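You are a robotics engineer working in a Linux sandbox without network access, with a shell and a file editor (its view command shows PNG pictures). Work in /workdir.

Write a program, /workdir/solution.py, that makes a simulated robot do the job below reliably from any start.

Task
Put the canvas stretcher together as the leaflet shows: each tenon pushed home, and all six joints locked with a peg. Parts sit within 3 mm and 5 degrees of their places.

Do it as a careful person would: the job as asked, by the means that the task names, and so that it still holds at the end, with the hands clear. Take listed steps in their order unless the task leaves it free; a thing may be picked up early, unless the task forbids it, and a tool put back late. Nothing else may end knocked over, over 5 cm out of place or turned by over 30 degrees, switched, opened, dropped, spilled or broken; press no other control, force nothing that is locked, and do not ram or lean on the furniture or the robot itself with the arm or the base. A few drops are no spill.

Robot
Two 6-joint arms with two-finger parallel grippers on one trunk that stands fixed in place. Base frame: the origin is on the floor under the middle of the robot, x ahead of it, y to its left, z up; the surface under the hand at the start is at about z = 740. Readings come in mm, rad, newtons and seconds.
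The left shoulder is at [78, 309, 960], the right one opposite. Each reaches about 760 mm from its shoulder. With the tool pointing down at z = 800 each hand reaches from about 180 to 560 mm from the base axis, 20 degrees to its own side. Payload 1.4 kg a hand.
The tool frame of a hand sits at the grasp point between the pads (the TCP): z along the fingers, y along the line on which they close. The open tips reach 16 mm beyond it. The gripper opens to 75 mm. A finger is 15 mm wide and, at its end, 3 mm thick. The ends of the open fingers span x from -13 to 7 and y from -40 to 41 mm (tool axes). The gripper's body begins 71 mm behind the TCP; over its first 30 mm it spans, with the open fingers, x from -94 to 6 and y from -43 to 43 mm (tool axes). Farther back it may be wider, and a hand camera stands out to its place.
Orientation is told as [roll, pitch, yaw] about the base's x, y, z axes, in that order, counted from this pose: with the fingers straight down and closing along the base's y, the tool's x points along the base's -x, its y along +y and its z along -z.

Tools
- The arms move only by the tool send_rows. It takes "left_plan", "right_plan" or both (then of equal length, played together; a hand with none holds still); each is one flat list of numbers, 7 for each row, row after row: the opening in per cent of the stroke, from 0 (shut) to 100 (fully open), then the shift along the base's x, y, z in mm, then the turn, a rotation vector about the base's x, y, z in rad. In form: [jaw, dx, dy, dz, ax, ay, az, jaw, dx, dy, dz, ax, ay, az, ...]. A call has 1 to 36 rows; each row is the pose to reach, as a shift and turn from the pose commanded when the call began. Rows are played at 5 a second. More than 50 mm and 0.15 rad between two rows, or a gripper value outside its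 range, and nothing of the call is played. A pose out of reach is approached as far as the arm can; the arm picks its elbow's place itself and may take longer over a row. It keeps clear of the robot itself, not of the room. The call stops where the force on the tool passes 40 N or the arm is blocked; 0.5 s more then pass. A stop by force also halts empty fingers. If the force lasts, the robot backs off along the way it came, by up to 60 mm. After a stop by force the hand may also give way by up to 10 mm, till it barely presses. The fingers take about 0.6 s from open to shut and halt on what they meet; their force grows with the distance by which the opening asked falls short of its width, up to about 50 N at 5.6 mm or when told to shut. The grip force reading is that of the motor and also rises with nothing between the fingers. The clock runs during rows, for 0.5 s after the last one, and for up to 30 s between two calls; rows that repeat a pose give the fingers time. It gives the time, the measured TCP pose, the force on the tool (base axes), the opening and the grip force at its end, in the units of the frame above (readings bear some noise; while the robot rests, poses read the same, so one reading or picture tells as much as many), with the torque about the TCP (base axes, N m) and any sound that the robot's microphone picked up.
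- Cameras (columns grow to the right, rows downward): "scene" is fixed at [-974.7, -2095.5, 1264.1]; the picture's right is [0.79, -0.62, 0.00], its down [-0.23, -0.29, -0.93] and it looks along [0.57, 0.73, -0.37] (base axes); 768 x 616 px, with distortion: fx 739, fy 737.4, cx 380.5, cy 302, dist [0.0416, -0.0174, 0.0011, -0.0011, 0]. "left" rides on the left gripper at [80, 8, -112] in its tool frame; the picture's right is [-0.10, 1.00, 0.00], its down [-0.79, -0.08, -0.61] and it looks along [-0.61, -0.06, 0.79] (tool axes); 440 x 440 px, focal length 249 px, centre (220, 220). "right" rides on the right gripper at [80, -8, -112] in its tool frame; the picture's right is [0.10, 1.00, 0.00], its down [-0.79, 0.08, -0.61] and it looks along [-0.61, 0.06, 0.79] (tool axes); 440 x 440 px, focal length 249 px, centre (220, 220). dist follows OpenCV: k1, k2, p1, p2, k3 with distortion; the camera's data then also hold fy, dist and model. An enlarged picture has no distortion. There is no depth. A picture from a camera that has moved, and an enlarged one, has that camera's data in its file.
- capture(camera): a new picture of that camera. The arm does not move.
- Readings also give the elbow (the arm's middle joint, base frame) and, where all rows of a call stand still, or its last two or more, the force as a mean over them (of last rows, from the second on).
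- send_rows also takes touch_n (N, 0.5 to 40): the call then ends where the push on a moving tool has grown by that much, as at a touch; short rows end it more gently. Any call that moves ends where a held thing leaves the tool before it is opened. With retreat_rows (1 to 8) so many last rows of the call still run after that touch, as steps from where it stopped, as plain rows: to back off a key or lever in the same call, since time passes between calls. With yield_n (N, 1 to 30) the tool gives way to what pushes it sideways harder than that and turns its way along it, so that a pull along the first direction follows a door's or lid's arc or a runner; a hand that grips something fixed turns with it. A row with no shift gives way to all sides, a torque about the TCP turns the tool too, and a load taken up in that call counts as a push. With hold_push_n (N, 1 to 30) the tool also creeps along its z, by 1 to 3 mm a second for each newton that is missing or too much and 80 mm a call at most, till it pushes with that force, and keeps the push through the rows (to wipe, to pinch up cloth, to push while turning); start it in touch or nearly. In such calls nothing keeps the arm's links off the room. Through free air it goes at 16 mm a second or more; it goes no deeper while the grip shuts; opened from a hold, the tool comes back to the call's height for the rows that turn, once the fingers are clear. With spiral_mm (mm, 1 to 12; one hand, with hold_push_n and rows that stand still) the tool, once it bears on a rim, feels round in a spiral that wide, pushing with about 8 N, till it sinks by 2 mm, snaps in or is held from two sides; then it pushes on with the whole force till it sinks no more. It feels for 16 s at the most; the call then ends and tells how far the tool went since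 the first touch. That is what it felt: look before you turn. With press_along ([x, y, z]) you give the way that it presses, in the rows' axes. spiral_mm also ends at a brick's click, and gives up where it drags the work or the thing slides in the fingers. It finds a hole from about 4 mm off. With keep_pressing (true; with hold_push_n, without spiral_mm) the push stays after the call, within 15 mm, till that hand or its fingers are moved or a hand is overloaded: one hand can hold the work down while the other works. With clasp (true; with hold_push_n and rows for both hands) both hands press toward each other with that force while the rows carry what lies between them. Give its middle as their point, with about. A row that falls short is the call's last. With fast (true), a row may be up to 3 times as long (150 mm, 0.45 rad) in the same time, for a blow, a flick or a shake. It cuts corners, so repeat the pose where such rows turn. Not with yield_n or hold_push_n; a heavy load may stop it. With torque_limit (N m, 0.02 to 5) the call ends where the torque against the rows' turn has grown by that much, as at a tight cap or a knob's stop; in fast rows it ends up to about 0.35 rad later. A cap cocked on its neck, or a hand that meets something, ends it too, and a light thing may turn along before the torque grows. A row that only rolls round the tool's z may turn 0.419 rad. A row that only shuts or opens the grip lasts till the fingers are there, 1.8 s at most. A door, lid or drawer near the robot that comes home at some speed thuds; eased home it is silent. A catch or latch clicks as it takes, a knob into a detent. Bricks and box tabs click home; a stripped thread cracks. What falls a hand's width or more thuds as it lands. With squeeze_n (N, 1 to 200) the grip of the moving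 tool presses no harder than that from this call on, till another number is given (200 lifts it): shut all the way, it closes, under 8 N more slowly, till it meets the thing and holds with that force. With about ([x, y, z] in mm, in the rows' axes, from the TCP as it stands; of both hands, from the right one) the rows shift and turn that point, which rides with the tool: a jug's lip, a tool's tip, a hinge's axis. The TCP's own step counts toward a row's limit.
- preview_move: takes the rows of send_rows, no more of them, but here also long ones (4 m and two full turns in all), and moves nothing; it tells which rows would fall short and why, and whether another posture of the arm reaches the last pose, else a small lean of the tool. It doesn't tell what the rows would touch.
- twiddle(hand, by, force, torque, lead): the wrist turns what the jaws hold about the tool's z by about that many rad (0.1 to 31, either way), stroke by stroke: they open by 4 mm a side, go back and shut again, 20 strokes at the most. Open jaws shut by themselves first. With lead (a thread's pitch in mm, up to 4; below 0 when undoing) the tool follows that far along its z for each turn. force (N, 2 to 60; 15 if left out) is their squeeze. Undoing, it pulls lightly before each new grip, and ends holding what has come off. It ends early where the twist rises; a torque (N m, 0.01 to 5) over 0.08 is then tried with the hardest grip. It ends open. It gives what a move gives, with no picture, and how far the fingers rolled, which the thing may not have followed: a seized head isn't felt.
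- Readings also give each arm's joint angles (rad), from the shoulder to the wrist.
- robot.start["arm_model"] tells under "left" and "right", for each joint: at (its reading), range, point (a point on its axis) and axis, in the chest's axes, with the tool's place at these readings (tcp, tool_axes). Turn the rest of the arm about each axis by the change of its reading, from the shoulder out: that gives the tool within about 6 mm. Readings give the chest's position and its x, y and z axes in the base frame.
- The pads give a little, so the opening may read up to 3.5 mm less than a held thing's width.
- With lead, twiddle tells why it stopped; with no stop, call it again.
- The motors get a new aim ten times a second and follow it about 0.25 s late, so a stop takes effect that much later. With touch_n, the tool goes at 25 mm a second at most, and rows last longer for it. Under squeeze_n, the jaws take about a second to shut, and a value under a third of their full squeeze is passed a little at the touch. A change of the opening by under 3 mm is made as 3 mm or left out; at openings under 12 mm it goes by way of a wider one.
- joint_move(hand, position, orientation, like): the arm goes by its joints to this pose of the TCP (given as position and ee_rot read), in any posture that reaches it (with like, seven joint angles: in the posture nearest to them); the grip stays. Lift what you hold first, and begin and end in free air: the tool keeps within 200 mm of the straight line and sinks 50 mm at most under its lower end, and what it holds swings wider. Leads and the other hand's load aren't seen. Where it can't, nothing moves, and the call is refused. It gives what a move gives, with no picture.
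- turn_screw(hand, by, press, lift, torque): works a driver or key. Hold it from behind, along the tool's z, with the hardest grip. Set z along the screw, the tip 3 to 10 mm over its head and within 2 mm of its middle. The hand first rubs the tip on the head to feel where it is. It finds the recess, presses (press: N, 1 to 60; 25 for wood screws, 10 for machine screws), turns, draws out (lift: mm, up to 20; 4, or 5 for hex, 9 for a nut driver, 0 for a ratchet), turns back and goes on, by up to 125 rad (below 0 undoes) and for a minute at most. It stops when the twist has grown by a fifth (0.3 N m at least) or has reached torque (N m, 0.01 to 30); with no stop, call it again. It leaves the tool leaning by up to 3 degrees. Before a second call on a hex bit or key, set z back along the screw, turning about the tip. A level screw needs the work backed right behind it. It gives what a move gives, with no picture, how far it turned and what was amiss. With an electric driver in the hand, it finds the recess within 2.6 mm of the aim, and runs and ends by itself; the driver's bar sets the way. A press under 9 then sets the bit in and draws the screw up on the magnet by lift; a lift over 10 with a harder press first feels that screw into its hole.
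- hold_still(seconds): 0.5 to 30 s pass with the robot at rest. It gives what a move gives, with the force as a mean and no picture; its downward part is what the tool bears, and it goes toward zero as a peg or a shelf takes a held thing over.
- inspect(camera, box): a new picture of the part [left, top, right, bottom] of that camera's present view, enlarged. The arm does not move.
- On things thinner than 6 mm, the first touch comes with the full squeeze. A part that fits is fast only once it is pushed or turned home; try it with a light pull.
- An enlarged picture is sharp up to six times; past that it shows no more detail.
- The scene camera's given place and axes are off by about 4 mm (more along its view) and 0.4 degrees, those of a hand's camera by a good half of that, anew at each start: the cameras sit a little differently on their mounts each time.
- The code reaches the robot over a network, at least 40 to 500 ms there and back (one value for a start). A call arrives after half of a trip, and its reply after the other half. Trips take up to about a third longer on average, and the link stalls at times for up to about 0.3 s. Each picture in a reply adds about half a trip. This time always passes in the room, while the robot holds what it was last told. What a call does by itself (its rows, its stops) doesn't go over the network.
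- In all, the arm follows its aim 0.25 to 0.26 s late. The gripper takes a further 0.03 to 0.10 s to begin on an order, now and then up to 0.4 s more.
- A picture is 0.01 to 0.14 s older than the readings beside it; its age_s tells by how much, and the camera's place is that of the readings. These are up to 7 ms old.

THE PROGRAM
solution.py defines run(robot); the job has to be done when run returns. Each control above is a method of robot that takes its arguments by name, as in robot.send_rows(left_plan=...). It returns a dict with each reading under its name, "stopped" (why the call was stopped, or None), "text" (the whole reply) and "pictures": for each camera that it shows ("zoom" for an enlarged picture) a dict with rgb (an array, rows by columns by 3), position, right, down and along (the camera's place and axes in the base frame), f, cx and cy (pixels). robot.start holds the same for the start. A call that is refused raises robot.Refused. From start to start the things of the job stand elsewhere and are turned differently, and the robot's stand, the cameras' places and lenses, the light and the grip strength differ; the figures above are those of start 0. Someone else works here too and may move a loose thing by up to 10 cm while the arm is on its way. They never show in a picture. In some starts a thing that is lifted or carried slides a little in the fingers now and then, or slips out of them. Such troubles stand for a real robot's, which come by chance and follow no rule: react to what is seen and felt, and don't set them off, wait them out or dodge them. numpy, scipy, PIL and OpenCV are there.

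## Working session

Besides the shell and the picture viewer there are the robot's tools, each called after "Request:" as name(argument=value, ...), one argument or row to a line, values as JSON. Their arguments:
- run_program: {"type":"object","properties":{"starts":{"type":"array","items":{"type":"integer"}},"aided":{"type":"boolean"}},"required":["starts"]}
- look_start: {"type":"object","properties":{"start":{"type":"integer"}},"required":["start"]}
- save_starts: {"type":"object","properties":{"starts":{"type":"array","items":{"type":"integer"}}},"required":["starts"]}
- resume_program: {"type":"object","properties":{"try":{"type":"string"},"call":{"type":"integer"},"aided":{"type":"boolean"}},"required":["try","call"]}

Start 0 reads:
time: 0.0
left_position: [284.1, 430.5, 1012.0]
left_ee_rot: [0.01, -0.002, -0.002]
left_ft_force: [-0.3, -0.2, 0.2]
left_moment: [0.0, 0.0, 0.01]
left_finger_gap: 75.0
left_finger_force: 0.2
left_joint angles: [-0.449, 0.099, 0.0, 1.595, 1.442, 1.58, -0.45]
left_elbow: [102.1, 320.2, 1222.9]
right_position: [234.4, -490.7, 970.1]
right_ee_rot: [-0.01, 0.002, 0.0]
right_ft_force: [0.0, -1.1, -0.5]
right_moment: [0.02, -0.01, -0.02]
right_finger_gap: 75.0
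right_finger_force: 0.1
right_joint angles: [-0.712, 0.063, 0.0, 1.799, 1.272, 1.58, -0.712]
right_elbow: [88.0, -323.9, 1223.1]
chest position: [0.1, -0.1, 959.9]
chest axes: [[1.0, -0.0004, 0.0], [0.0004, 1.0, 0.0], [0.0, 0.0, 1.0]]
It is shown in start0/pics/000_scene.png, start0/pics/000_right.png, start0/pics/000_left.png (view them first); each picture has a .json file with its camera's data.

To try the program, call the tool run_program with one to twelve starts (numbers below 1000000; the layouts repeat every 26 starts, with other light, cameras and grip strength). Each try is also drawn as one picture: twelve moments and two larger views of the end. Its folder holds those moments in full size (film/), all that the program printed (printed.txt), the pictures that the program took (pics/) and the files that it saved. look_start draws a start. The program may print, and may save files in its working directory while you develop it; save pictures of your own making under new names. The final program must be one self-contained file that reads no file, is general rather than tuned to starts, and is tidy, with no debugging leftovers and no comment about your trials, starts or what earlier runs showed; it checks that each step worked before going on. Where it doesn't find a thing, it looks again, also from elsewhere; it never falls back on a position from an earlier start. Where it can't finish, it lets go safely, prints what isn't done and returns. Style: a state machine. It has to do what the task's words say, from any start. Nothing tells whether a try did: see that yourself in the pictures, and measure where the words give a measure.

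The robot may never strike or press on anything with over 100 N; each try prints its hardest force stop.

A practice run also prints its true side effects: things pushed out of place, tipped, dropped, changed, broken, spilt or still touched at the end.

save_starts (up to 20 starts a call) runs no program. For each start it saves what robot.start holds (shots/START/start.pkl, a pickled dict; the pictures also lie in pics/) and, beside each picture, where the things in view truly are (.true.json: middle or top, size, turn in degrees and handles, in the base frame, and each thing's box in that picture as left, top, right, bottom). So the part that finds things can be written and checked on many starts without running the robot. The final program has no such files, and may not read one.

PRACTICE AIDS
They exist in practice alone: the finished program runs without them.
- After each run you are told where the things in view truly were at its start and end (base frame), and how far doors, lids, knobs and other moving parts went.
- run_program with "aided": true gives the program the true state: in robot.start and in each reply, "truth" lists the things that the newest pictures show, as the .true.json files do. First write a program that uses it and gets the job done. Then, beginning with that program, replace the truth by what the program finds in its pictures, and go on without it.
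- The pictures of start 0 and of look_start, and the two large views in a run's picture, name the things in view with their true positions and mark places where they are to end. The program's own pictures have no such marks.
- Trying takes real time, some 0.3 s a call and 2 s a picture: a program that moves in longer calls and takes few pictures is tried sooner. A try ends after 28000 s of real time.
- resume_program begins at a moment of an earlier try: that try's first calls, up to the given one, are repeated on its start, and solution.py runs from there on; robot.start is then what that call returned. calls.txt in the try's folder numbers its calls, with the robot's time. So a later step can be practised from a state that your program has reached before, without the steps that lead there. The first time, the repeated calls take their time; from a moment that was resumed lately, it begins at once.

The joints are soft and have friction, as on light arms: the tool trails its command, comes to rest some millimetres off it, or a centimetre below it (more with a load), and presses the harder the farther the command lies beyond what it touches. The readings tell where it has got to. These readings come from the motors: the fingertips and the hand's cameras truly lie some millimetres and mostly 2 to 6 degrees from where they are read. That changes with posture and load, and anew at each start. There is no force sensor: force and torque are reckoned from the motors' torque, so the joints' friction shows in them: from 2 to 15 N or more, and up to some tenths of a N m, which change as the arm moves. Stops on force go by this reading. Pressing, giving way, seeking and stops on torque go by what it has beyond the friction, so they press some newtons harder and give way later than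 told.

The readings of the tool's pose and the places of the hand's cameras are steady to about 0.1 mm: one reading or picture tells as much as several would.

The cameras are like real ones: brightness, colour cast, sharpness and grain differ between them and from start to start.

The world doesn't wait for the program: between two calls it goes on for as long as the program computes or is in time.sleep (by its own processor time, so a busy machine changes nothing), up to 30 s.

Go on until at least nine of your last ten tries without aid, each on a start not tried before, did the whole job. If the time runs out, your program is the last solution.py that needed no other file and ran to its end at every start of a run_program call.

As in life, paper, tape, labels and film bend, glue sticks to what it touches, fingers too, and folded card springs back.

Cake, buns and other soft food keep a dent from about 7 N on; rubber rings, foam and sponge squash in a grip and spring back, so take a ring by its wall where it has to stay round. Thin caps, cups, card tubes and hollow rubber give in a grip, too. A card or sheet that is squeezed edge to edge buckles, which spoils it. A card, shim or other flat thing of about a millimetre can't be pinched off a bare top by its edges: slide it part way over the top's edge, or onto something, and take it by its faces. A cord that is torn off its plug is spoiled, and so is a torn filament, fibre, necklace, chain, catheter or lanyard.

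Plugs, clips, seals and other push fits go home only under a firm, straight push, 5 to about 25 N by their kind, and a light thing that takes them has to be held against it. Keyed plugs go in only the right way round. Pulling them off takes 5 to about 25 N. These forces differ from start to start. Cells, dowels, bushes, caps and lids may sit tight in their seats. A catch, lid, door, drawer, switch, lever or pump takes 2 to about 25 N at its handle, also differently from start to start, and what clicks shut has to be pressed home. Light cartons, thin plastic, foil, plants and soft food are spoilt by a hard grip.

```bash
cd /workdir; ls -laR . | head -50; for f in start0/pics/*.json; do echo $f; cat $f; echo; done; nproc; free -g; python3 -V
```

```text
.:
total 16
drwxr-xr-x  4 agent agent 4096 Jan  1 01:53 .
drwxr-xr-x 22 root  root  4096 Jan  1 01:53 ..
drwxr-xr-x  2 agent agent 4096 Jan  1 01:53 pics
drwxr-xr-x  3 agent agent 4096 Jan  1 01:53 start0

./pics:
total 8
drwxr-xr-x 2 agent agent 4096 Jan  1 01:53 .
drwxr-xr-x 4 agent agent 4096 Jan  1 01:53 ..

./start0:
total 12
drwxr-xr-x 3 agent agent 4096 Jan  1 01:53 .
drwxr-xr-x 4 agent agent 4096 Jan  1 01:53 ..
drwxr-xr-x 2 agent agent 4096 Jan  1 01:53 pics

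./start0/pics:
total 1132
drwxr-xr-x 2 agent agent   4096 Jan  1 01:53 .
drwxr-xr-x 3 agent agent   4096 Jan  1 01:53 ..
-rw-r--r-- 1 agent agent    196 Jan  1  1970 000_left.json
-rw-r--r-- 1 agent agent 276435 Jan  1  1970 000_left.png
-rw-r--r-- 1 agent agent    197 Jan  1  1970 000_right.json
-rw-r--r-- 1 agent agent 290499 Jan  1  1970 000_right.png
-rw-r--r-- 1 agent agent    276 Jan  1  1970 000_scene.json
-rw-r--r-- 1 agent agent 566985 Jan  1  1970 000_scene.png
start0/pics/000_left.json
{"position": [204.8, 436.8, 1123.8], "right": [0.0992, 0.995, 0.0113], "down": [0.7858, -0.0852, 0.6127], "along": [0.6106, -0.0519, -0.7903], "f": 249.1, "cx": 220.0, "cy": 220.0, "age_s": 0.035}
start0/pics/000_right.json
{"position": [155.2, -496.9, 1081.7], "right": [-0.0966, 0.9953, -0.011], "down": [0.7874, 0.0832, 0.6107], "along": [0.6088, 0.0503, -0.7918], "f": 249.1, "cx": 220.0, "cy": 220.0, "age_s": 0.048}
start0/pics/000_scene.json
{"position": [-974.7, -2095.5, 1264.1], "right": [0.7872, -0.6167, 0.0], "down": [-0.2257, -0.2881, -0.9306], "along": [0.574, 0.7325, -0.366], "f": 739.0, "cx": 380.5, "cy": 302.0, "fy": 737.4, "dist": [0.0416, -0.0174, 0.0011, -0.0011, 0], "model": "radial", "age_s": 0.021}
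2
               total        used        free      shared  buff/cache   available
Mem:               3           0           3           0           0           3
Swap:              0           0           0
Python 3.13.15
```

View /workdir/start0/pics/000_scene.png

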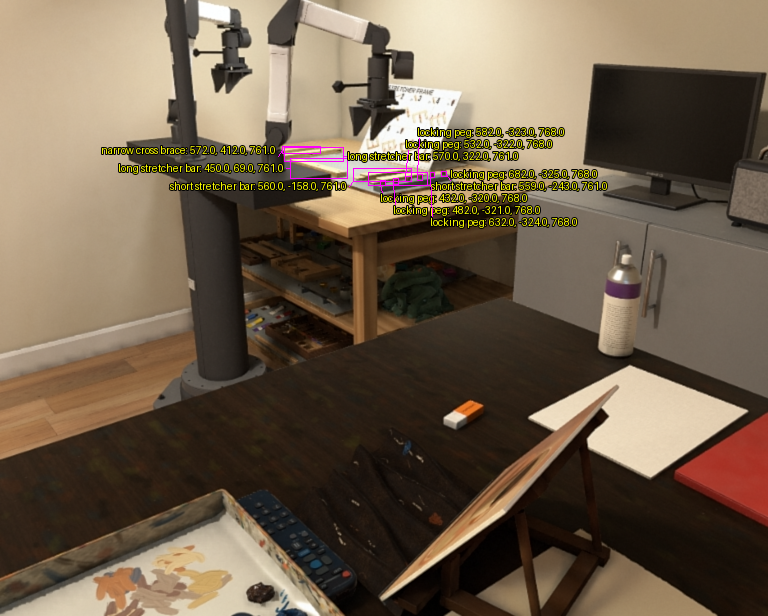

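View /workdir/start0/pics/000_right.png

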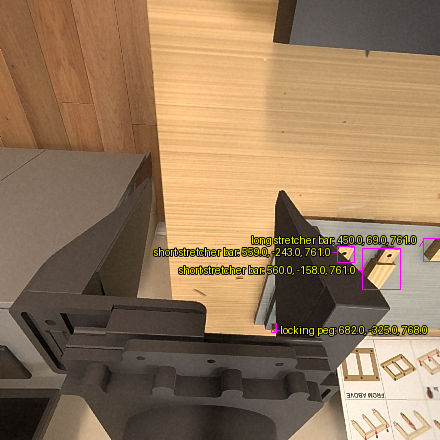

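View /workdir/start0/pics/000_left.png

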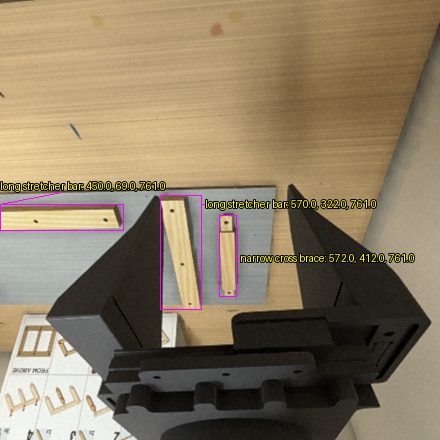

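Request:
save_starts(
  starts=[0,1,2,3,4,5,6,7,8,9,10,11,12],
)

```text
shots/0: start.pkl, pics/000_scene.true.json, pics/000_right.true.json, pics/000_left.true.json
shots/1: start.pkl, pics/000_scene.true.json, pics/000_right.true.json, pics/000_left.true.json
shots/2: start.pkl, pics/000_scene.true.json, pics/000_right.true.json, pics/000_left.true.json
shots/3: start.pkl, pics/000_scene.true.json, pics/000_right.true.json, pics/000_left.true.json
shots/4: start.pkl, pics/000_scene.true.json, pics/000_right.true.json, pics/000_left.true.json
shots/5: start.pkl, pics/000_scene.true.json, pics/000_right.true.json, pics/000_left.true.json
shots/6: start.pkl, pics/000_scene.true.json, pics/000_right.true.json, pics/000_left.true.json
shots/7: start.pkl, pics/000_scene.true.json, pics/000_right.true.json, pics/000_left.true.json
shots/8: start.pkl, pics/000_scene.true.json, pics/000_right.true.json, pics/000_left.true.json
shots/9: start.pkl, pics/000_scene.true.json, pics/000_right.true.json, pics/000_left.true.json
shots/10: start.pkl, pics/000_scene.true.json, pics/000_right.true.json, pics/000_left.true.json
shots/11: start.pkl, pics/000_scene.true.json, pics/000_right.true.json, pics/000_left.true.json
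shots/12: start.pkl, pics/000_scene.true.json, pics/000_right.true.json, pics/000_left.true.json
```

Request:
look_start(
  start=1,
)

```text
time: 0.0
left_position: [290.1, 419.4, 1000.0]
left_ee_rot: [0.011, -0.002, 0.002]
left_ft_force: [-0.4, 0.4, 0.2]
left_moment: [0.01, -0.04, 0.01]
left_finger_gap: 75.0
left_finger_force: 0.2
left_joint angles: [-0.407, 0.098, 0.0, 1.642, 1.395, 1.58, -0.405]
left_elbow: [102.1, 318.0, 1223.0]
right_position: [226.1, -502.8, 1029.3]
right_ee_rot: [-0.014, 0.0, -0.002]
right_ft_force: [-0.2, -0.7, 0.5]
right_moment: [0.0, 0.01, 0.01]
right_finger_gap: 75.0
right_finger_force: 0.1
right_joint angles: [-0.761, 0.084, 0.0, 1.541, 1.506, 1.581, -0.759]
right_elbow: [90.0, -328.9, 1222.9]
chest position: [0.0, -0.1, 960.0]
chest axes: [[1.0, -0.0004, 0.0], [0.0004, 1.0, 0.0], [0.0, 0.0, 1.0]]
pictures: runs/002_start1/pics/000_scene.png, runs/002_start1/pics/000_right.png, runs/002_start1/pics/000_left.png
```

```bash
cd /workdir; ls -R shots/0 runs; for f in shots/0/pics/*.true.json; do echo $f; cat $f; echo; done; python3 -c "
import pickle
s=pickle.load(open('shots/0/start.pkl','rb'))
for k,v in s.items():
    if k=='pictures':
        for c,p in v.items(): print(c,{a:(b if a!='rgb' else b.shape) for a,b in p.items()})
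    else: print(k,repr(v))
"; pip list 2>/dev/null
```

```text
runs:
002_start1

runs/002_start1:
pics

runs/002_start1/pics:
000_left.json
000_left.png
000_right.json
000_right.png
000_scene.json
000_scene.png

shots/0:
pics
start.pkl

shots/0/pics:
000_left.json
000_left.png
000_left.true.json
000_right.json
000_right.png
000_right.true.json
000_scene.json
000_scene.png
000_scene.true.json
shots/0/pics/000_left.true.json
{"time_s": 0.0, "things": [{"name": "long stretcher bar", "centre": [450.0, 69.0, 761.0], "size": [300.0, 40.0, 18.0], "yaw": -91.0, "tilt": 0, "foot_top_z": [752.0, 770.0], "box": [0, 204, 123, 230]}, {"name": "long stretcher bar", "centre": [570.0, 322.0, 761.0], "size": [300.0, 40.0, 18.0], "yaw": 179.0, "tilt": 0, "foot_top_z": [752.0, 770.0], "box": [160, 195, 201, 309]}, {"name": "short stretcher bar", "centre": [560.0, -158.0, 761.0], "size": [40.0, 224.0, 18.0], "yaw": -91.0, "tilt": 0, "foot_top_z": [752.0, 770.0]}, {"name": "short stretcher bar", "centre": [559.0, -243.0, 761.0], "size": [40.0, 224.0, 18.0], "yaw": -91.0, "tilt": 0, "foot_top_z": [752.0, 770.0]}, {"name": "narrow cross brace", "centre": [572.0, 412.0, 761.0], "size": [28.0, 224.0, 18.0], "yaw": -91.0, "tilt": 0, "foot_top_z": [752.0, 770.0], "box": [219, 215, 236, 296]}, {"name": "locking peg", "centre": [432.0, -320.0, 768.0], "size": [16.0, 16.0, 31.0], "yaw": -91.0, "tilt": 0, "foot_top_z": [753.0, 784.0]}, {"name": "locking peg", "centre": [482.0, -321.0, 768.0], "size": [16.0, 16.0, 31.0], "yaw": -91.0, "tilt": 0, "foot_top_z": [753.0, 784.0]}, {"name": "locking peg", "centre": [532.0, -322.0, 768.0], "size": [16.0, 16.0, 31.0], "yaw": -91.0, "tilt": 0, "foot_top_z": [753.0, 784.0]}, {"name": "locking peg", "centre": [582.0, -323.0, 768.0], "size": [16.0, 16.0, 31.0], "yaw":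 -91.0, "tilt": 0, "foot_top_z": [753.0, 784.0]}, {"name": "locking peg", "centre": [632.0, -324.0, 768.0], "size": [16.0, 16.0, 31.0], "yaw": -91.0, "tilt": 0, "foot_top_z": [753.0, 784.0]}, {"name": "locking peg", "centre": [682.0, -325.0, 768.0], "size": [16.0, 16.0, 31.0], "yaw": -91.0, "tilt": 0, "foot_top_z": [753.0, 784.0]}]}
shots/0/pics/000_right.true.json
{"time_s": 0.0, "things": [{"name": "long stretcher bar", "centre": [450.0, 69.0, 761.0], "size": [300.0, 40.0, 18.0], "yaw": -91.0, "tilt": 0, "foot_top_z": [752.0, 770.0], "box": [423, 238, 440, 261]}, {"name": "long stretcher bar", "centre": [570.0, 322.0, 761.0], "size": [300.0, 40.0, 18.0], "yaw": 179.0, "tilt": 0, "foot_top_z": [752.0, 770.0]}, {"name": "short stretcher bar", "centre": [560.0, -158.0, 761.0], "size": [40.0, 224.0, 18.0], "yaw": -91.0, "tilt": 0, "foot_top_z": [752.0, 770.0], "box": [362, 248, 400, 289]}, {"name": "short stretcher bar", "centre": [559.0, -243.0, 761.0], "size": [40.0, 224.0, 18.0], "yaw": -91.0, "tilt": 0, "foot_top_z": [752.0, 770.0], "box": [337, 246, 354, 262]}, {"name": "narrow cross brace", "centre": [572.0, 412.0, 761.0], "size": [28.0, 224.0, 18.0], "yaw": -91.0, "tilt": 0, "foot_top_z": [752.0, 770.0]}, {"name": "locking peg", "centre": [432.0, -320.0, 768.0], "size": [16.0, 16.0, 31.0], "yaw": -91.0, "tilt": 0, "foot_top_z": [753.0, 784.0]}, {"name": "locking peg", "centre": [482.0, -321.0, 768.0], "size": [16.0, 16.0, 31.0], "yaw": -91.0, "tilt": 0, "foot_top_z": [753.0, 784.0]}, {"name": "locking peg", "centre": [532.0, -322.0, 768.0], "size": [16.0, 16.0, 31.0], "yaw": -91.0, "tilt": 0, "foot_top_z": [753.0, 784.0]}, {"name": "locking peg", "centre": [582.0, -323.0, 768.0], "size": [16.0, 16.0, 31.0], "yaw": -91.0, "tilt": 0, "foot_top_z": [753.0, 784.0]}, {"name":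 "locking peg", "centre": [632.0, -324.0, 768.0], "size": [16.0, 16.0, 31.0], "yaw": -91.0, "tilt": 0, "foot_top_z": [753.0, 784.0]}, {"name": "locking peg", "centre": [682.0, -325.0, 768.0], "size": [16.0, 16.0, 31.0], "yaw": -91.0, "tilt": 0, "foot_top_z": [753.0, 784.0], "box": [271, 323, 276, 332]}]}
shots/0/pics/000_scene.true.json
{"time_s": 0.0, "things": [{"name": "long stretcher bar", "centre": [450.0, 69.0, 761.0], "size": [300.0, 40.0, 18.0], "yaw": -91.0, "tilt": 0, "foot_top_z": [752.0, 770.0], "box": [290, 158, 347, 178]}, {"name": "long stretcher bar", "centre": [570.0, 322.0, 761.0], "size": [300.0, 40.0, 18.0], "yaw": 179.0, "tilt": 0, "foot_top_z": [752.0, 770.0], "box": [284, 147, 343, 161]}, {"name": "short stretcher bar", "centre": [560.0, -158.0, 761.0], "size": [40.0, 224.0, 18.0], "yaw": -91.0, "tilt": 0, "foot_top_z": [752.0, 770.0], "box": [353, 168, 411, 181]}, {"name": "short stretcher bar", "centre": [559.0, -243.0, 761.0], "size": [40.0, 224.0, 18.0], "yaw": -91.0, "tilt": 0, "foot_top_z": [752.0, 770.0], "box": [368, 172, 427, 185]}, {"name": "narrow cross brace", "centre": [572.0, 412.0, 761.0], "size": [28.0, 224.0, 18.0], "yaw": -91.0, "tilt": 0, "foot_top_z": [752.0, 770.0], "box": [282, 146, 320, 153]}, {"name": "locking peg", "centre": [432.0, -320.0, 768.0], "size": [16.0, 16.0, 31.0], "yaw": -91.0, "tilt": 0, "foot_top_z": [753.0, 784.0], "box": [380, 180, 385, 185]}, {"name": "locking peg", "centre": [482.0, -321.0, 768.0], "size": [16.0, 16.0, 31.0], "yaw": -91.0, "tilt": 0, "foot_top_z": [753.0, 784.0], "box": [393, 178, 398, 184]}, {"name": "locking peg", "centre": [532.0, -322.0, 768.0], "size": [16.0, 16.0, 31.0], "yaw": -91.0, "tilt": 0, "foot_top_z": [753.0, 784.0], "box": [405, 176, 411, 181]}, {"name": "locking peg", "centre":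 [582.0, -323.0, 768.0], "size": [16.0, 16.0, 31.0], "yaw": -91.0, "tilt": 0, "foot_top_z": [753.0, 784.0], "box": [417, 174, 422, 180]}, {"name": "locking peg", "centre": [632.0, -324.0, 768.0], "size": [16.0, 16.0, 31.0], "yaw": -91.0, "tilt": 0, "foot_top_z": [753.0, 784.0], "box": [430, 172, 434, 177]}, {"name": "locking peg", "centre": [682.0, -325.0, 768.0], "size": [16.0, 16.0, 31.0], "yaw": -91.0, "tilt": 0, "foot_top_z": [753.0, 784.0], "box": [441, 171, 446, 176]}]}
stopped None
text 'time: 0.0\nleft_position: [284.1, 430.5, 1012.0]\nleft_ee_rot: [0.01, -0.002, -0.002]\nleft_ft_force: [-0.3, -0.2, 0.2]\nleft_moment: [0.0, 0.0, 0.01]\nleft_finger_gap: 75.0\nleft_finger_force: 0.2\nleft_joint angles: [-0.449, 0.099, 0.0, 1.595, 1.442, 1.58, -0.45]\nleft_elbow: [102.1, 320.2, 1222.9]\nright_position: [234.4, -490.7, 970.1]\nright_ee_rot: [-0.01, 0.002, 0.0]\nright_ft_force: [0.0, -1.1, -0.5]\nright_moment: [0.02, -0.01, -0.02]\nright_finger_gap: 75.0\nright_finger_force: 0.1\nright_joint angles: [-0.712, 0.063, 0.0, 1.799, 1.272, 1.58, -0.712]\nright_elbow: [88.0, -323.9, 1223.1]\nchest position: [0.1, -0.1, 959.9]\nchest axes: [[1.0, -0.0004, 0.0], [0.0004, 1.0, 0.0], [0.0, 0.0, 1.0]]'
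time 0.0
left_position [284.1, 430.5, 1012.0]
left_ee_rot [0.01, -0.002, -0.002]
left_ft_force [-0.3, -0.2, 0.2]
left_moment [0.0, 0.0, 0.01]
left_finger_gap 75.0
left_finger_force 0.2
left_joint angles [-0.449, 0.099, 0.0, 1.595, 1.442, 1.58, -0.45]
left_elbow [102.1, 320.2, 1222.9]
right_position [234.4, -490.7, 970.1]
right_ee_rot [-0.01, 0.002, 0.0]
right_ft_force [0.0, -1.1, -0.5]
right_moment [0.02, -0.01, -0.02]
right_finger_gap 75.0
right_finger_force 0.1
right_joint angles [-0.712, 0.063, 0.0, 1.799, 1.272, 1.58, -0.712]
right_elbow [88.0, -323.9, 1223.1]
chest position [0.1, -0.1, 959.9]
chest axes [[1.0, -0.0004, 0.0], [0.0004, 1.0, 0.0], [0.0, 0.0, 1.0]]
scene {'position': array([ -974.7, -2095.5,  1264.1]), 'right': array([ 0.7872, -0.6167,  0.    ]), 'down': array([-0.2257, -0.2881, -0.9306]), 'along': array([ 0.574 ,  0.7325, -0.366 ]), 'f': 739.0, 'cx': 380.5, 'cy': 302.0, 'fy': 737.4, 'dist': array([ 0.0416, -0.0174,  0.0011, -0.0011,  0.    ]), 'model': 'radial', 'age_s': 0.021, 'rgb': (616, 768, 3)}
right {'position': array([ 155.2, -496.9, 1081.7]), 'right': array([-0.0966,  0.9953, -0.011 ]), 'down': array([0.7874, 0.0832, 0.6107]), 'along': array([ 0.6088,  0.0503, -0.7918]), 'f': 249.1, 'cx': 220.0, 'cy': 220.0, 'age_s': 0.048, 'rgb': (440, 440, 3)}
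left {'position': array([ 204.8,  436.8, 1123.8]), 'right': array([0.0992, 0.995 , 0.0113]), 'down': array([ 0.7858, -0.0852,  0.6127]), 'along': array([ 0.6106, -0.0519, -0.7903]), 'f': 249.1, 'cx': 220.0, 'cy': 220.0, 'age_s': 0.035, 'rgb': (440, 440, 3)}
arm_model {'left': {'at': [-0.44855, 0.09861, 0.0, 1.59471, 1.44217, 1.58022, -0.44942], 'range': [[-2.58309, 3.01942], [-1.53589, 2.05949], [0.0, 0.0], [0.03491, 3.05433], [-1.53589, 1.53589], [0.03491, 3.10669], [-2.05949, 2.05949]], 'point': [[60.0, 300.0, -40.9], [78.0, 308.6, 0.0], [78.0, 308.6, 0.0], [101.5, 319.9, 262.7], [327.2, 428.5, 292.3], [363.2, 445.9, 218.5], [327.6, 429.2, 183.0]], 'axis': [[0.0, 0.0, -1.0], [-0.4336, 0.9011, 0.0], [0.0, 0.0, 0.0], [-0.4336, 0.9011, 0.0], [-0.4336, 0.9011, 0.0], [0.9011, 0.4336, 0.0061], [-0.0013, -0.0112, 0.9999]], 'slides': [False, False, False, False, False, False, False], 'tcp': [283.8, 430.7, 52.0], 'tool_axes': [[-1.0, 0.0009, -0.0013], [0.0009, 0.9999, 0.0112], [0.0013, 0.0112, -0.9999]]}, 'right': {'at': [-0.71192, 0.06301, 0.0, 1.80013, 1.272, 1.58005, -0.71209], 'range': [[-2.58309, 3.01942], [-1.53589, 2.05949], [0.0, 0.0], [0.03491, 3.05433], [-1.53589, 1.53589], [0.03491, 3.10669], [-2.05949, 2.05949]], 'point': [[60.0, -300.0, -40.9], [75.2, -313.0, 0.0], [75.2, -313.0, 0.0], [87.7, -323.9, 263.5], [278.5, -488.5, 250.3], [308.7, -514.6, 176.6], [278.8, -489.2, 141.0]], 'axis': [[0.0, 0.0, 1.0], [0.6533, 0.7571, 0.0], [0.0, 0.0, 0.0], [0.6533, 0.7571, 0.0], [0.6533, 0.7571, 0.0], [-0.7571, 0.6533, -0.0065], [-0.0012, -0.0112, -0.9999]], 'slides': [False, False, False, False, False, False, False], 'tcp': [234.6, -490.7, 10.1], 'tool_axes': [[-1.0, -0.0002, 0.0012], [-0.0002, 0.9999, -0.0112], [-0.0012, -0.0112, -0.9999]]}}
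```

View /workdir/runs/002_start1/pics/000_scene.png

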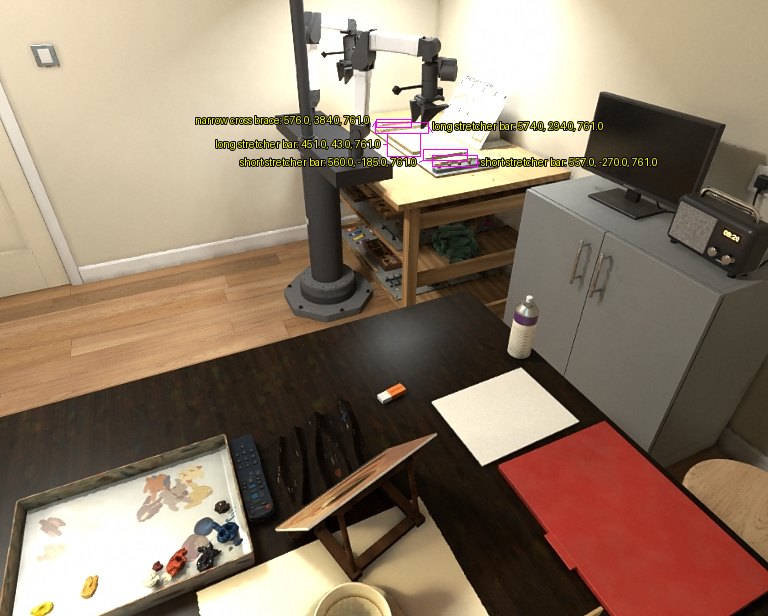

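Request:
save_starts(
  starts=[13,14,15,16,17,18,19,20,21,22,23,24,25],
)

```text
shots/13: start.pkl, pics/000_scene.true.json, pics/000_right.true.json, pics/000_left.true.json
shots/14: start.pkl, pics/000_scene.true.json, pics/000_right.true.json, pics/000_left.true.json
shots/15: start.pkl, pics/000_scene.true.json, pics/000_right.true.json, pics/000_left.true.json
shots/16: start.pkl, pics/000_scene.true.json, pics/000_right.true.json, pics/000_left.true.json
shots/17: start.pkl, pics/000_scene.true.json, pics/000_right.true.json, pics/000_left.true.json
shots/18: start.pkl, pics/000_scene.true.json, pics/000_right.true.json, pics/000_left.true.json
shots/19: start.pkl, pics/000_scene.true.json, pics/000_right.true.json, pics/000_left.true.json
shots/20: start.pkl, pics/000_scene.true.json, pics/000_right.true.json, pics/000_left.true.json
shots/21: start.pkl, pics/000_scene.true.json, pics/000_right.true.json, pics/000_left.true.json
shots/22: start.pkl, pics/000_scene.true.json, pics/000_right.true.json, pics/000_left.true.json
shots/23: start.pkl, pics/000_scene.true.json, pics/000_right.true.json, pics/000_left.true.json
shots/24: start.pkl, pics/000_scene.true.json, pics/000_right.true.json, pics/000_left.true.json
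shots/25: start.pkl, pics/000_scene.true.json, pics/000_right.true.json, pics/000_left.true.json
```

```bash
cd /workdir; cat > /tmp/a.py <<'E'
import json,pickle,glob,numpy as np
for i in range(26):
    try: s=pickle.load(open(f'shots/{i}/start.pkl','rb'))
    except: continue
    T={}
    for c in ('scene','left','right'):
        for t in json.load(open(f'shots/{i}/pics/000_{c}.true.json'))['things']:
            T[(t['name'],tuple(t['centre']))]=t
    print(i,s['left_position'],s['right_position'],s['chest position'],s['pictures']['scene']['position'])
    for t in T.values(): print('   ',t['name'],t['centre'],t['size'],t['yaw'],t['tilt'], {k:v for k,v in t.items() if k not in('name','centre','size','yaw','tilt','foot_top_z','box')} or '')
E
python3 /tmp/a.py | head -170
```

```text
0 [284.1, 430.5, 1012.0] [234.4, -490.7, 970.1] [0.1, -0.1, 959.9] [ -974.7 -2095.5  1264.1]
    long stretcher bar [450.0, 69.0, 761.0] [300.0, 40.0, 18.0] -91.0 0 
    long stretcher bar [570.0, 322.0, 761.0] [300.0, 40.0, 18.0] 179.0 0 
    short stretcher bar [560.0, -158.0, 761.0] [40.0, 224.0, 18.0] -91.0 0 
    short stretcher bar [559.0, -243.0, 761.0] [40.0, 224.0, 18.0] -91.0 0 
    narrow cross brace [572.0, 412.0, 761.0] [28.0, 224.0, 18.0] -91.0 0 
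    locking peg [432.0, -320.0, 768.0] [16.0, 16.0, 31.0] -91.0 0 
    locking peg [482.0, -321.0, 768.0] [16.0, 16.0, 31.0] -91.0 0 
    locking peg [532.0, -322.0, 768.0] [16.0, 16.0, 31.0] -91.0 0 
    locking peg [582.0, -323.0, 768.0] [16.0, 16.0, 31.0] -91.0 0 
    locking peg [632.0, -324.0, 768.0] [16.0, 16.0, 31.0] -91.0 0 
    locking peg [682.0, -325.0, 768.0] [16.0, 16.0, 31.0] -91.0 0 
1 [290.1, 419.4, 1000.0] [226.1, -502.8, 1029.3] [0.0, -0.1, 960.0] [ -696.8 -2173.7  1548.7]
    long stretcher bar [451.0, 43.0, 761.0] [300.0, 40.0, 18.0] -92.0 0 
    long stretcher bar [574.0, 294.0, 761.0] [300.0, 40.0, 18.0] 178.0 0 
    short stretcher bar [560.0, -185.0, 761.0] [40.0, 224.0, 18.0] -92.0 0 
    short stretcher bar [557.0, -270.0, 761.0] [40.0, 224.0, 18.0] -92.0 0 
    narrow cross brace [576.0, 384.0, 761.0] [28.0, 224.0, 18.0] -92.0 0 
    locking peg [630.0, -352.0, 768.0] [16.0, 16.0, 31.0] -92.0 0 
    locking peg [680.0, -354.0, 768.0] [16.0, 16.0, 31.0] -92.0 0 
2 [290.6, 423.1, 970.8] [227.8, -502.6, 971.9] [0.1, 0.0, 960.0] [ -930.1 -2131.5  1243.3]
    long stretcher bar [449.0, 45.0, 761.0] [300.0, 40.0, 18.0] -91.0 0 
    long stretcher bar [568.0, 298.0, 761.0] [300.0, 40.0, 18.0] 179.0 0 
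    short stretcher bar [561.0, -182.0, 761.0] [40.0, 224.0, 18.0] -91.0 0 
    short stretcher bar [559.0, -267.0, 761.0] [40.0, 224.0, 18.0] -91.0 0 
    narrow cross brace [569.0, 388.0, 761.0] [28.0, 224.0, 18.0] -91.0 0 
    locking peg [433.0, -345.0, 768.0] [16.0, 16.0, 31.0] -91.0 0 
    locking peg [483.0, -345.0, 768.0] [16.0, 16.0, 31.0] -91.0 0 
    locking peg [533.0, -346.0, 768.0] [16.0, 16.0, 31.0] -91.0 0 
    locking peg [583.0, -347.0, 768.0] [16.0, 16.0, 31.0] -91.0 0 
    locking peg [633.0, -348.0, 768.0] [16.0, 16.0, 31.0] -91.0 0 
    locking peg [683.0, -348.0, 768.0] [16.0, 16.0, 31.0] -91.0 0 
3 [286.2, 427.2, 971.2] [231.8, -494.1, 1003.6] [0.0, -0.0, 960.2] [-1454.8 -2127.7  1337.9]
    long stretcher bar [440.0, 63.0, 761.0] [300.0, 40.0, 18.0] -91.0 0 
    long stretcher bar [559.0, 316.0, 761.0] [300.0, 40.0, 18.0] 179.0 0 
    short stretcher bar [551.0, -164.0, 761.0] [40.0, 224.0, 18.0] -91.0 0 
    short stretcher bar [549.0, -249.0, 761.0] [40.0, 224.0, 18.0] -91.0 0 
    narrow cross brace [561.0, 406.0, 761.0] [28.0, 224.0, 18.0] -91.0 0 
    locking peg [423.0, -327.0, 768.0] [16.0, 16.0, 31.0] -91.0 0 
    locking peg [473.0, -328.0, 768.0] [16.0, 16.0, 31.0] -91.0 0 
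    locking peg [523.0, -329.0, 768.0] [16.0, 16.0, 31.0] -91.0 0 
    locking peg [573.0, -330.0, 768.0] [16.0, 16.0, 31.0] -91.0 0 
    locking peg [623.0, -330.0, 768.0] [16.0, 16.0, 31.0] -91.0 0 
    locking peg [673.0, -331.0, 768.0] [16.0, 16.0, 31.0] -91.0 0 
4 [279.9, 435.3, 970.0] [240.6, -490.5, 971.3] [0.1, 0.0, 960.0] [ -530.3 -1921.2  2070.9]
    long stretcher bar [451.0, 84.0, 761.0] [300.0, 40.0, 18.0] -92.0 0 
    long stretcher bar [575.0, 335.0, 761.0] [300.0, 40.0, 18.0] 178.0 0 
    short stretcher bar [559.0, -145.0, 761.0] [40.0, 224.0, 18.0] -92.0 0 
    short stretcher bar [556.0, -230.0, 761.0] [40.0, 224.0, 18.0] -92.0 0 
    narrow cross brace [578.0, 425.0, 761.0] [28.0, 224.0, 18.0] -92.0 0 
5 [279.8, 436.8, 1024.7] [240.8, -486.2, 992.1] [0.1, 0.0, 960.1] [ -16.8  466.8 2298. ]
    long stretcher bar [445.0, 88.0, 761.0] [300.0, 40.0, 18.0] -92.0 0 
    long stretcher bar [569.0, 339.0, 761.0] [300.0, 40.0, 18.0] 178.0 0 
    short stretcher bar [551.0, -141.0, 761.0] [40.0, 224.0, 18.0] -92.0 0 
    short stretcher bar [548.0, -226.0, 761.0] [40.0, 224.0, 18.0] -92.0 0 
    narrow cross brace [572.0, 429.0, 761.0] [28.0, 224.0, 18.0] -92.0 0 
    locking peg [420.0, -301.0, 768.0] [16.0, 16.0, 31.0] -92.0 0 
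    locking peg [470.0, -303.0, 768.0] [16.0, 16.0, 31.0] -92.0 0 
    locking peg [520.0, -305.0, 768.0] [16.0, 16.0, 31.0] -92.0 0 
    locking peg [570.0, -307.0, 768.0] [16.0, 16.0, 31.0] -92.0 0 
    locking peg [620.0, -308.0, 768.0] [16.0, 16.0, 31.0] -92.0 0 
    locking peg [670.0, -310.0, 768.0] [16.0, 16.0, 31.0] -92.0 0 
6 [287.9, 424.9, 1004.8] [229.3, -495.0, 1014.7] [0.0, 0.0, 960.0] [-1120.6 -1946.   1366.4]
    long stretcher bar [453.0, 56.0, 761.0] [300.0, 40.0, 18.0] -92.0 0 
    long stretcher bar [579.0, 306.0, 761.0] [300.0, 40.0, 18.0] 178.0 0 
    short stretcher bar [559.0, -174.0, 761.0] [40.0, 224.0, 18.0] -92.0 0 
    short stretcher bar [555.0, -258.0, 761.0] [40.0, 224.0, 18.0] -92.0 0 
    narrow cross brace [583.0, 396.0, 761.0] [28.0, 224.0, 18.0] -92.0 0 
    locking peg [427.0, -333.0, 768.0] [16.0, 16.0, 31.0] -92.0 0 
    locking peg [477.0, -335.0, 768.0] [16.0, 16.0, 31.0] -92.0 0 
    locking peg [577.0, -339.0, 768.0] [16.0, 16.0, 31.0] -92.0 0 
    locking peg [627.0, -342.0, 768.0] [16.0, 16.0, 31.0] -92.0 0 
    locking peg [677.0, -344.0, 768.0] [16.0, 16.0, 31.0] -92.0 0 
7 [289.8, 419.7, 971.7] [225.5, -502.1, 971.1] [0.0, 0.1, 960.0] [-172.5  421.8 2297.1]
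    long stretcher bar [446.0, 44.0, 761.0] [300.0, 40.0, 18.0] -92.0 0 
    long stretcher bar [570.0, 295.0, 761.0] [300.0, 40.0, 18.0] 178.0 0 
    short stretcher bar [553.0, -185.0, 761.0] [40.0, 224.0, 18.0] -92.0 0 
    short stretcher bar [550.0, -270.0, 761.0] [40.0, 224.0, 18.0] -92.0 0 
    narrow cross brace [573.0, 385.0, 761.0] [28.0, 224.0, 18.0] -92.0 0 
    locking peg [422.0, -345.0, 768.0] [16.0, 16.0, 31.0] -92.0 0 
    locking peg [622.0, -352.0, 768.0] [16.0, 16.0, 31.0] -92.0 0 
    locking peg [672.0, -354.0, 768.0] [16.0, 16.0, 31.0] -92.0 0 
8 [280.7, 435.3, 1016.6] [239.8, -486.1, 1015.8] [-0.1, -0.1, 960.0] [ -721.3 -2195.   1459.6]
    long stretcher bar [446.0, 83.0, 761.0] [300.0, 40.0, 18.0] -91.0 0 
    long stretcher bar [567.0, 336.0, 761.0] [300.0, 40.0, 18.0] 179.0 0 
    short stretcher bar [556.0, -144.0, 761.0] [40.0, 224.0, 18.0] -91.0 0 
    short stretcher bar [554.0, -229.0, 761.0] [40.0, 224.0, 18.0] -91.0 0 
    narrow cross brace [569.0, 426.0, 761.0] [28.0, 224.0, 18.0] -91.0 0 
9 [284.7, 427.7, 970.0] [232.5, -492.7, 1025.2] [-0.0, -0.0, 959.9] [ -377.1 -2128.7  1876.4]
    long stretcher bar [447.0, 66.0, 761.0] [300.0, 40.0, 18.0] -92.0 0 
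    long stretcher bar [570.0, 317.0, 761.0] [300.0, 40.0, 18.0] 178.0 0 
    short stretcher bar [555.0, -163.0, 761.0] [40.0, 224.0, 18.0] -92.0 0 
    short stretcher bar [553.0, -248.0, 761.0] [40.0, 224.0, 18.0] -92.0 0 
    narrow cross brace [573.0, 407.0, 761.0] [28.0, 224.0, 18.0] -92.0 0 
    locking peg [675.0, -332.0, 768.0] [16.0, 16.0, 31.0] -92.0 0 
10 [288.7, 422.6, 970.3] [228.2, -500.1, 971.1] [-0.1, 0.0, 960.1] [ -932.4 -2127.5  1253.9]
    long stretcher bar [452.0, 47.0, 761.0] [300.0, 40.0, 18.0] -91.0 0 
    long stretcher bar [570.0, 301.0, 761.0] [300.0, 40.0, 18.0] 179.0 0 
    short stretcher bar [564.0, -179.0, 761.0] [40.0, 224.0, 18.0] -91.0 0 
    short stretcher bar [563.0, -264.0, 761.0] [40.0, 224.0, 18.0] -91.0 0 
    narrow cross brace [571.0, 391.0, 761.0] [28.0, 224.0, 18.0] -91.0 0 
    locking peg [437.0, -343.0, 768.0] [16.0, 16.0, 31.0] -91.0 0 
    locking peg [487.0, -343.0, 768.0] [16.0, 16.0, 31.0] -91.0 0 
    locking peg [537.0, -344.0, 768.0] [16.0, 16.0, 31.0] -91.0 0 
    locking peg [587.0, -345.0, 768.0] [16.0, 16.0, 31.0] -91.0 0 
    locking peg [637.0, -345.0, 768.0] [16.0, 16.0, 31.0] -91.0 0 
    locking peg [687.0, -346.0, 768.0] [16.0, 16.0, 31.0] -91.0 0 
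11 [289.2, 419.7, 971.3] [226.1, -501.3, 971.0] [-0.0, -0.1, 959.9] [-1025.4 -2071.   1195.9]
    long stretcher bar [453.0, 41.0, 761.0] [300.0, 40.0, 18.0] -90.0 0 
    long stretcher bar [568.0, 296.0, 761.0] [300.0, 40.0, 18.0] -180.0 0 
    short stretcher bar [569.0, -184.0, 761.0] [40.0, 224.0, 18.0] -90.0 0 
    short stretcher bar [569.0, -269.0, 761.0] [40.0, 224.0, 18.0] -90.0 0 
    narrow cross brace [568.0, 386.0, 761.0] [28.0, 224.0, 18.0] -90.0 0 
    locking peg [444.0, -349.0, 768.0] [16.0, 16.0, 31.0] -90.0 0 
    locking peg [494.0, -349.0, 768.0] [16.0, 16.0, 31.0] -90.0 0 
    locking peg [544.0, -349.0, 768.0] [16.0, 16.0, 31.0] -90.0 0 
    locking peg [594.0, -349.0, 768.0] [16.0, 16.0, 31.0] -90.0 0 
    locking peg [644.0, -349.0, 768.0] [16.0, 16.0, 31.0] -90.0 0 
    locking peg [694.0, -349.0, 768.0] [16.0, 16.0, 31.0] -90.0 0 
12 [286.2, 423.1, 997.2] [230.0, -499.4, 972.3] [-0.1, 0.1, 959.8] [-1104.1 -1915.8  1480.3]
    long stretcher bar [448.0, 53.0, 761.0] [300.0, 40.0, 18.0] -91.0 0 
    long stretcher bar [566.0, 306.0, 761.0] [300.0, 40.0, 18.0] 179.0 0 
    short stretcher bar [560.0, -174.0, 761.0] [40.0, 224.0, 18.0] -91.0 0 
    short stretcher bar [559.0, -259.0, 761.0] [40.0, 224.0, 18.0] -91.0 0 
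    narrow cross brace [568.0, 396.0, 761.0] [28.0, 224.0, 18.0] -91.0 0 
13 [289.8, 417.9, 970.6] [225.6, -502.9, 971.4] [0.0, -0.1, 960.1] [-1332.7 -2086.7  1728.7]
    long stretcher bar [454.0, 39.0, 761.0] [300.0, 40.0, 18.0] -91.0 0 
    long stretcher bar [574.0, 292.0, 761.0] [300.0, 40.0, 18.0] 179.0 0 
    short stretcher bar [564.0, -188.0, 761.0] [40.0, 224.0, 18.0] -91.0 0 
    short stretcher bar [562.0, -273.0, 761.0] [40.0, 224.0, 18.0] -91.0 0 
    narrow cross brace [576.0, 382.0, 761.0] [28.0, 224.0, 18.0] -91.0 0 
    locking peg [536.0, -353.0, 768.0] [16.0, 16.0, 31.0] -91.0 0 
    locking peg [586.0, -354.0, 768.0] [16.0, 16.0, 31.0] -91.0 0 
    locking peg [636.0, -355.0, 768.0] [16.0, 16.0, 31.0] -91.0 0 
    locking peg [686.0, -356.0, 768.0] [16.0, 16.0, 31.0] -91.0 0 
14 [321.0, 89.4, 972.5] [228.6, -504.4, 971.8] [0.1, 0.1, 959.9] [ -805.  -2204.   1268.9]
    long stretcher bar [457.0, 46.0, 761.0] [300.0, 40.0, 18.0] -92.0 0 
    long stretcher bar [579.0, 298.0, 761.0] [300.0, 40.0, 18.0] 178.0 0 
    short stretcher bar [566.0, -182.0, 761.0] [40.0, 224.0, 18.0] -92.0 0 
    short stretcher bar [563.0, -267.0, 761.0] [40.0, 224.0, 18.0] -92.0 0 
    narrow cross brace [582.0, 388.0, 761.0] [28.0, 224.0, 18.0] -92.0 0 
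    locking peg [436.0, -344.0, 768.0] [16.0, 16.0, 31.0] -92.0 0 
    locking peg [486.0, -345.0, 768.0] [16.0, 16.0, 31.0] -92.0 0 
    locking peg [536.0, -346.0, 768.0] [16.0, 16.0, 31.0] -92.0 0 
    locking peg [586.0, -348.0, 768.0] [16.0, 16.0, 31.0] -92.0 0 
    locking peg [636.0, -349.0, 768.0] [16.0, 16.0, 31.0] -92.0 0 
    locking peg [686.0, -351.0, 768.0] [16.0, 16.0, 31.0] -92.0 0 
    stretcher work board [572.0, 43.0, 755.0] [860.0, 320.0, 30.0] -92.0 0 
15 [291.4, 418.1, 971.2] [223.9, -502.0, 971.7] [-0.1, -0.0, 960.0] [-1279.2 -2296.1  1317.9]
    long stretcher bar [450.0, 40.0, 761.0] [300.0, 40.0, 18.0] -92.0 0 
    long stretcher bar [573.0, 291.0, 761.0] [300.0, 40.0, 18.0] 178.0 0 
    short stretcher bar [558.0, -189.0, 761.0] [40.0, 224.0, 18.0] -92.0 0 
    short stretcher bar [555.0, -274.0, 761.0] [40.0, 224.0, 18.0] -92.0 0 
    narrow cross brace [576.0, 381.0, 761.0] [28.0, 224.0, 18.0] -92.0 0 
    locking peg [428.0, -350.0, 768.0] [16.0, 16.0, 31.0] -92.0 0 
    locking peg [478.0, -351.0, 768.0] [16.0, 16.0, 31.0] -92.0 0 
    locking peg [528.0, -353.0, 768.0] [16.0, 16.0, 31.0] -92.0 0 
    locking peg [578.0, -355.0, 768.0] [16.0, 16.0, 31.0] -92.0 0 
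    locking peg [628.0, -356.0, 768.0] [16.0, 16.0, 31.0] -92.0 0 
    locking peg [677.0, -358.0, 768.0] [16.0, 16.0, 31.0] -92.0 0 
16 [291.6, 416.1, 970.2] [223.0, -505.5, 1027.0] [0.0, -0.1, 960.1] [-1333.  -2146.2  1612.9]
    long stretcher bar [441.0, 35.0, 761.0] [300.0, 40.0, 18.0] -91.0 0 
    long stretcher bar [560.0, 289.0, 761.0] [300.0, 40.0, 18.0] 179.0 0 
    short stretcher bar [553.0, -191.0, 761.0] [40.0, 224.0, 18.0] -91.0 0 
    short stretcher bar [552.0, -276.0, 761.0] [40.0, 224.0, 18.0] -91.0 0 
    narrow cross brace [561.0, 379.0, 761.0] [28.0, 224.0, 18.0] -91.0 0 
    locking peg [426.0, -355.0, 768.0] [16.0, 16.0, 31.0] -91.0 0 
    locking peg [476.0, -355.0, 768.0] [16.0, 16.0, 31.0] -91.0 0 
    locking peg [526.0, -356.0, 768.0] [16.0, 16.0, 31.0] -91.0 0 
    locking peg [576.0, -357.0, 768.0] [16.0, 16.0, 31.0] -91.0 0 Exception ignored on flushing sys.stdout:
BrokenPipeError: [Errno 32] Broken pipe
```

```bash
cd /workdir; python3 /tmp/a.py > /tmp/all.txt; grep -E "^[0-9]|board|long" /tmp/all.txt | tail -42; python3 -c "
import cv2,scipy,numpy;print(cv2.__version__,scipy.__version__,numpy.__version__)"; python3 -m pip list 2>/dev/null; which gcc g++
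python3 - <<'E'
from PIL import Image
W=Image.new('RGB',(768*2,616*2))
for k,i in enumerate((5,7,4,14)):
    W.paste(Image.open(f'/workdir/shots/{i}/pics/000_scene.png'),((k%2)*768,(k//2)*616))
W.save('/tmp/m.png')
E
```

```text
13 [289.8, 417.9, 970.6] [225.6, -502.9, 971.4] [0.0, -0.1, 960.1] [-1332.7 -2086.7  1728.7]
    long stretcher bar [454.0, 39.0, 761.0] [300.0, 40.0, 18.0] -91.0 0 
    long stretcher bar [574.0, 292.0, 761.0] [300.0, 40.0, 18.0] 179.0 0 
14 [321.0, 89.4, 972.5] [228.6, -504.4, 971.8] [0.1, 0.1, 959.9] [ -805.  -2204.   1268.9]
    long stretcher bar [457.0, 46.0, 761.0] [300.0, 40.0, 18.0] -92.0 0 
    long stretcher bar [579.0, 298.0, 761.0] [300.0, 40.0, 18.0] 178.0 0 
    stretcher work board [572.0, 43.0, 755.0] [860.0, 320.0, 30.0] -92.0 0 
15 [291.4, 418.1, 971.2] [223.9, -502.0, 971.7] [-0.1, -0.0, 960.0] [-1279.2 -2296.1  1317.9]
    long stretcher bar [450.0, 40.0, 761.0] [300.0, 40.0, 18.0] -92.0 0 
    long stretcher bar [573.0, 291.0, 761.0] [300.0, 40.0, 18.0] 178.0 0 
16 [291.6, 416.1, 970.2] [223.0, -505.5, 1027.0] [0.0, -0.1, 960.1] [-1333.  -2146.2  1612.9]
    long stretcher bar [441.0, 35.0, 761.0] [300.0, 40.0, 18.0] -91.0 0 
    long stretcher bar [560.0, 289.0, 761.0] [300.0, 40.0, 18.0] 179.0 0 
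17 [292.7, 413.8, 969.6] [221.8, -506.4, 972.3] [-0.1, -0.1, 960.2] [ -796.3 -2196.4  1321. ]
    long stretcher bar [446.0, 27.0, 761.0] [300.0, 40.0, 18.0] -90.0 0 
    long stretcher bar [561.0, 282.0, 761.0] [300.0, 40.0, 18.0] -180.0 0 
18 [256.3, 91.8, 1011.6] [240.2, -485.6, 970.3] [0.0, -0.0, 960.1] [-1040.8 -2061.4  1190.1]
    long stretcher bar [449.0, 89.0, 761.0] [300.0, 40.0, 18.0] -92.0 0 
    long stretcher bar [574.0, 339.0, 761.0] [300.0, 40.0, 18.0] 178.0 0 
    stretcher work board [564.0, 84.0, 755.0] [860.0, 320.0, 30.0] -92.0 0 
19 [283.1, 428.2, 970.3] [233.9, -493.2, 999.7] [0.0, -0.1, 959.9] [ -613.8 -2102.   1773.3]
    long stretcher bar [453.0, 65.0, 761.0] [300.0, 40.0, 18.0] -91.0 0 
    long stretcher bar [572.0, 318.0, 761.0] [300.0, 40.0, 18.0] 179.0 0 
20 [271.1, 32.3, 971.7] [226.9, -500.1, 971.4] [-0.0, 0.0, 960.1] [-1136.4 -1931.8  1357.9]
    long stretcher bar [443.0, 48.0, 761.0] [300.0, 40.0, 18.0] -92.0 0 
    long stretcher bar [565.0, 300.0, 761.0] [300.0, 40.0, 18.0] 178.0 0 
    stretcher work board [558.0, 45.0, 755.0] [860.0, 320.0, 30.0] -92.0 0 
21 [283.2, 431.9, 970.9] [237.8, -493.8, 972.1] [-0.1, 0.0, 960.1] [ -621.4 -2173.9  1630.5]
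    long stretcher bar [450.0, 72.0, 761.0] [300.0, 40.0, 18.0] -90.0 0 
    long stretcher bar [566.0, 326.0, 761.0] [300.0, 40.0, 18.0] 180.0 0 
22 [283.6, 428.8, 970.4] [234.7, -494.2, 971.3] [-0.1, 0.0, 960.1] [-176.1  488.7 2244.7]
    long stretcher bar [447.0, 66.0, 761.0] [300.0, 40.0, 18.0] -90.0 0 
    long stretcher bar [563.0, 320.0, 761.0] [300.0, 40.0, 18.0] 180.0 0 
23 [287.4, 430.3, 969.7] [234.1, -498.3, 971.9] [-0.1, -0.1, 959.9] [-1375.3 -2129.5  1562.5]
    long stretcher bar [450.0, 60.0, 761.0] [300.0, 40.0, 18.0] -90.0 0 
    long stretcher bar [565.0, 315.0, 761.0] [300.0, 40.0, 18.0] 180.0 0 
24 [284.8, 427.6, 1001.3] [233.4, -498.4, 971.6] [0.1, -0.0, 959.9] [ -786.8 -2214.4  1267.3]
    long stretcher bar [450.0, 60.0, 761.0] [300.0, 40.0, 18.0] -90.0 0 
    long stretcher bar [565.0, 315.0, 761.0] [300.0, 40.0, 18.0] 180.0 0 
25 [284.5, 427.0, 969.7] [233.5, -496.6, 971.9] [-0.0, -0.0, 960.0] [-748.8  522.3 1946.7]
    long stretcher bar [450.0, 60.0, 761.0] [300.0, 40.0, 18.0] -90.0 0 
    long stretcher bar [565.0, 315.0, 761.0] [300.0, 40.0, 18.0] 180.0 0 
4.12.0 1.16.1 2.3.5which: no gcc in (/usr/local/sbin:/usr/local/bin:/usr/sbin:/usr/bin:/sbin:/bin)
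which: no g++ in (/usr/local/sbin:/usr/local/bin:/usr/sbin:/usr/bin:/sbin:/bin)
```

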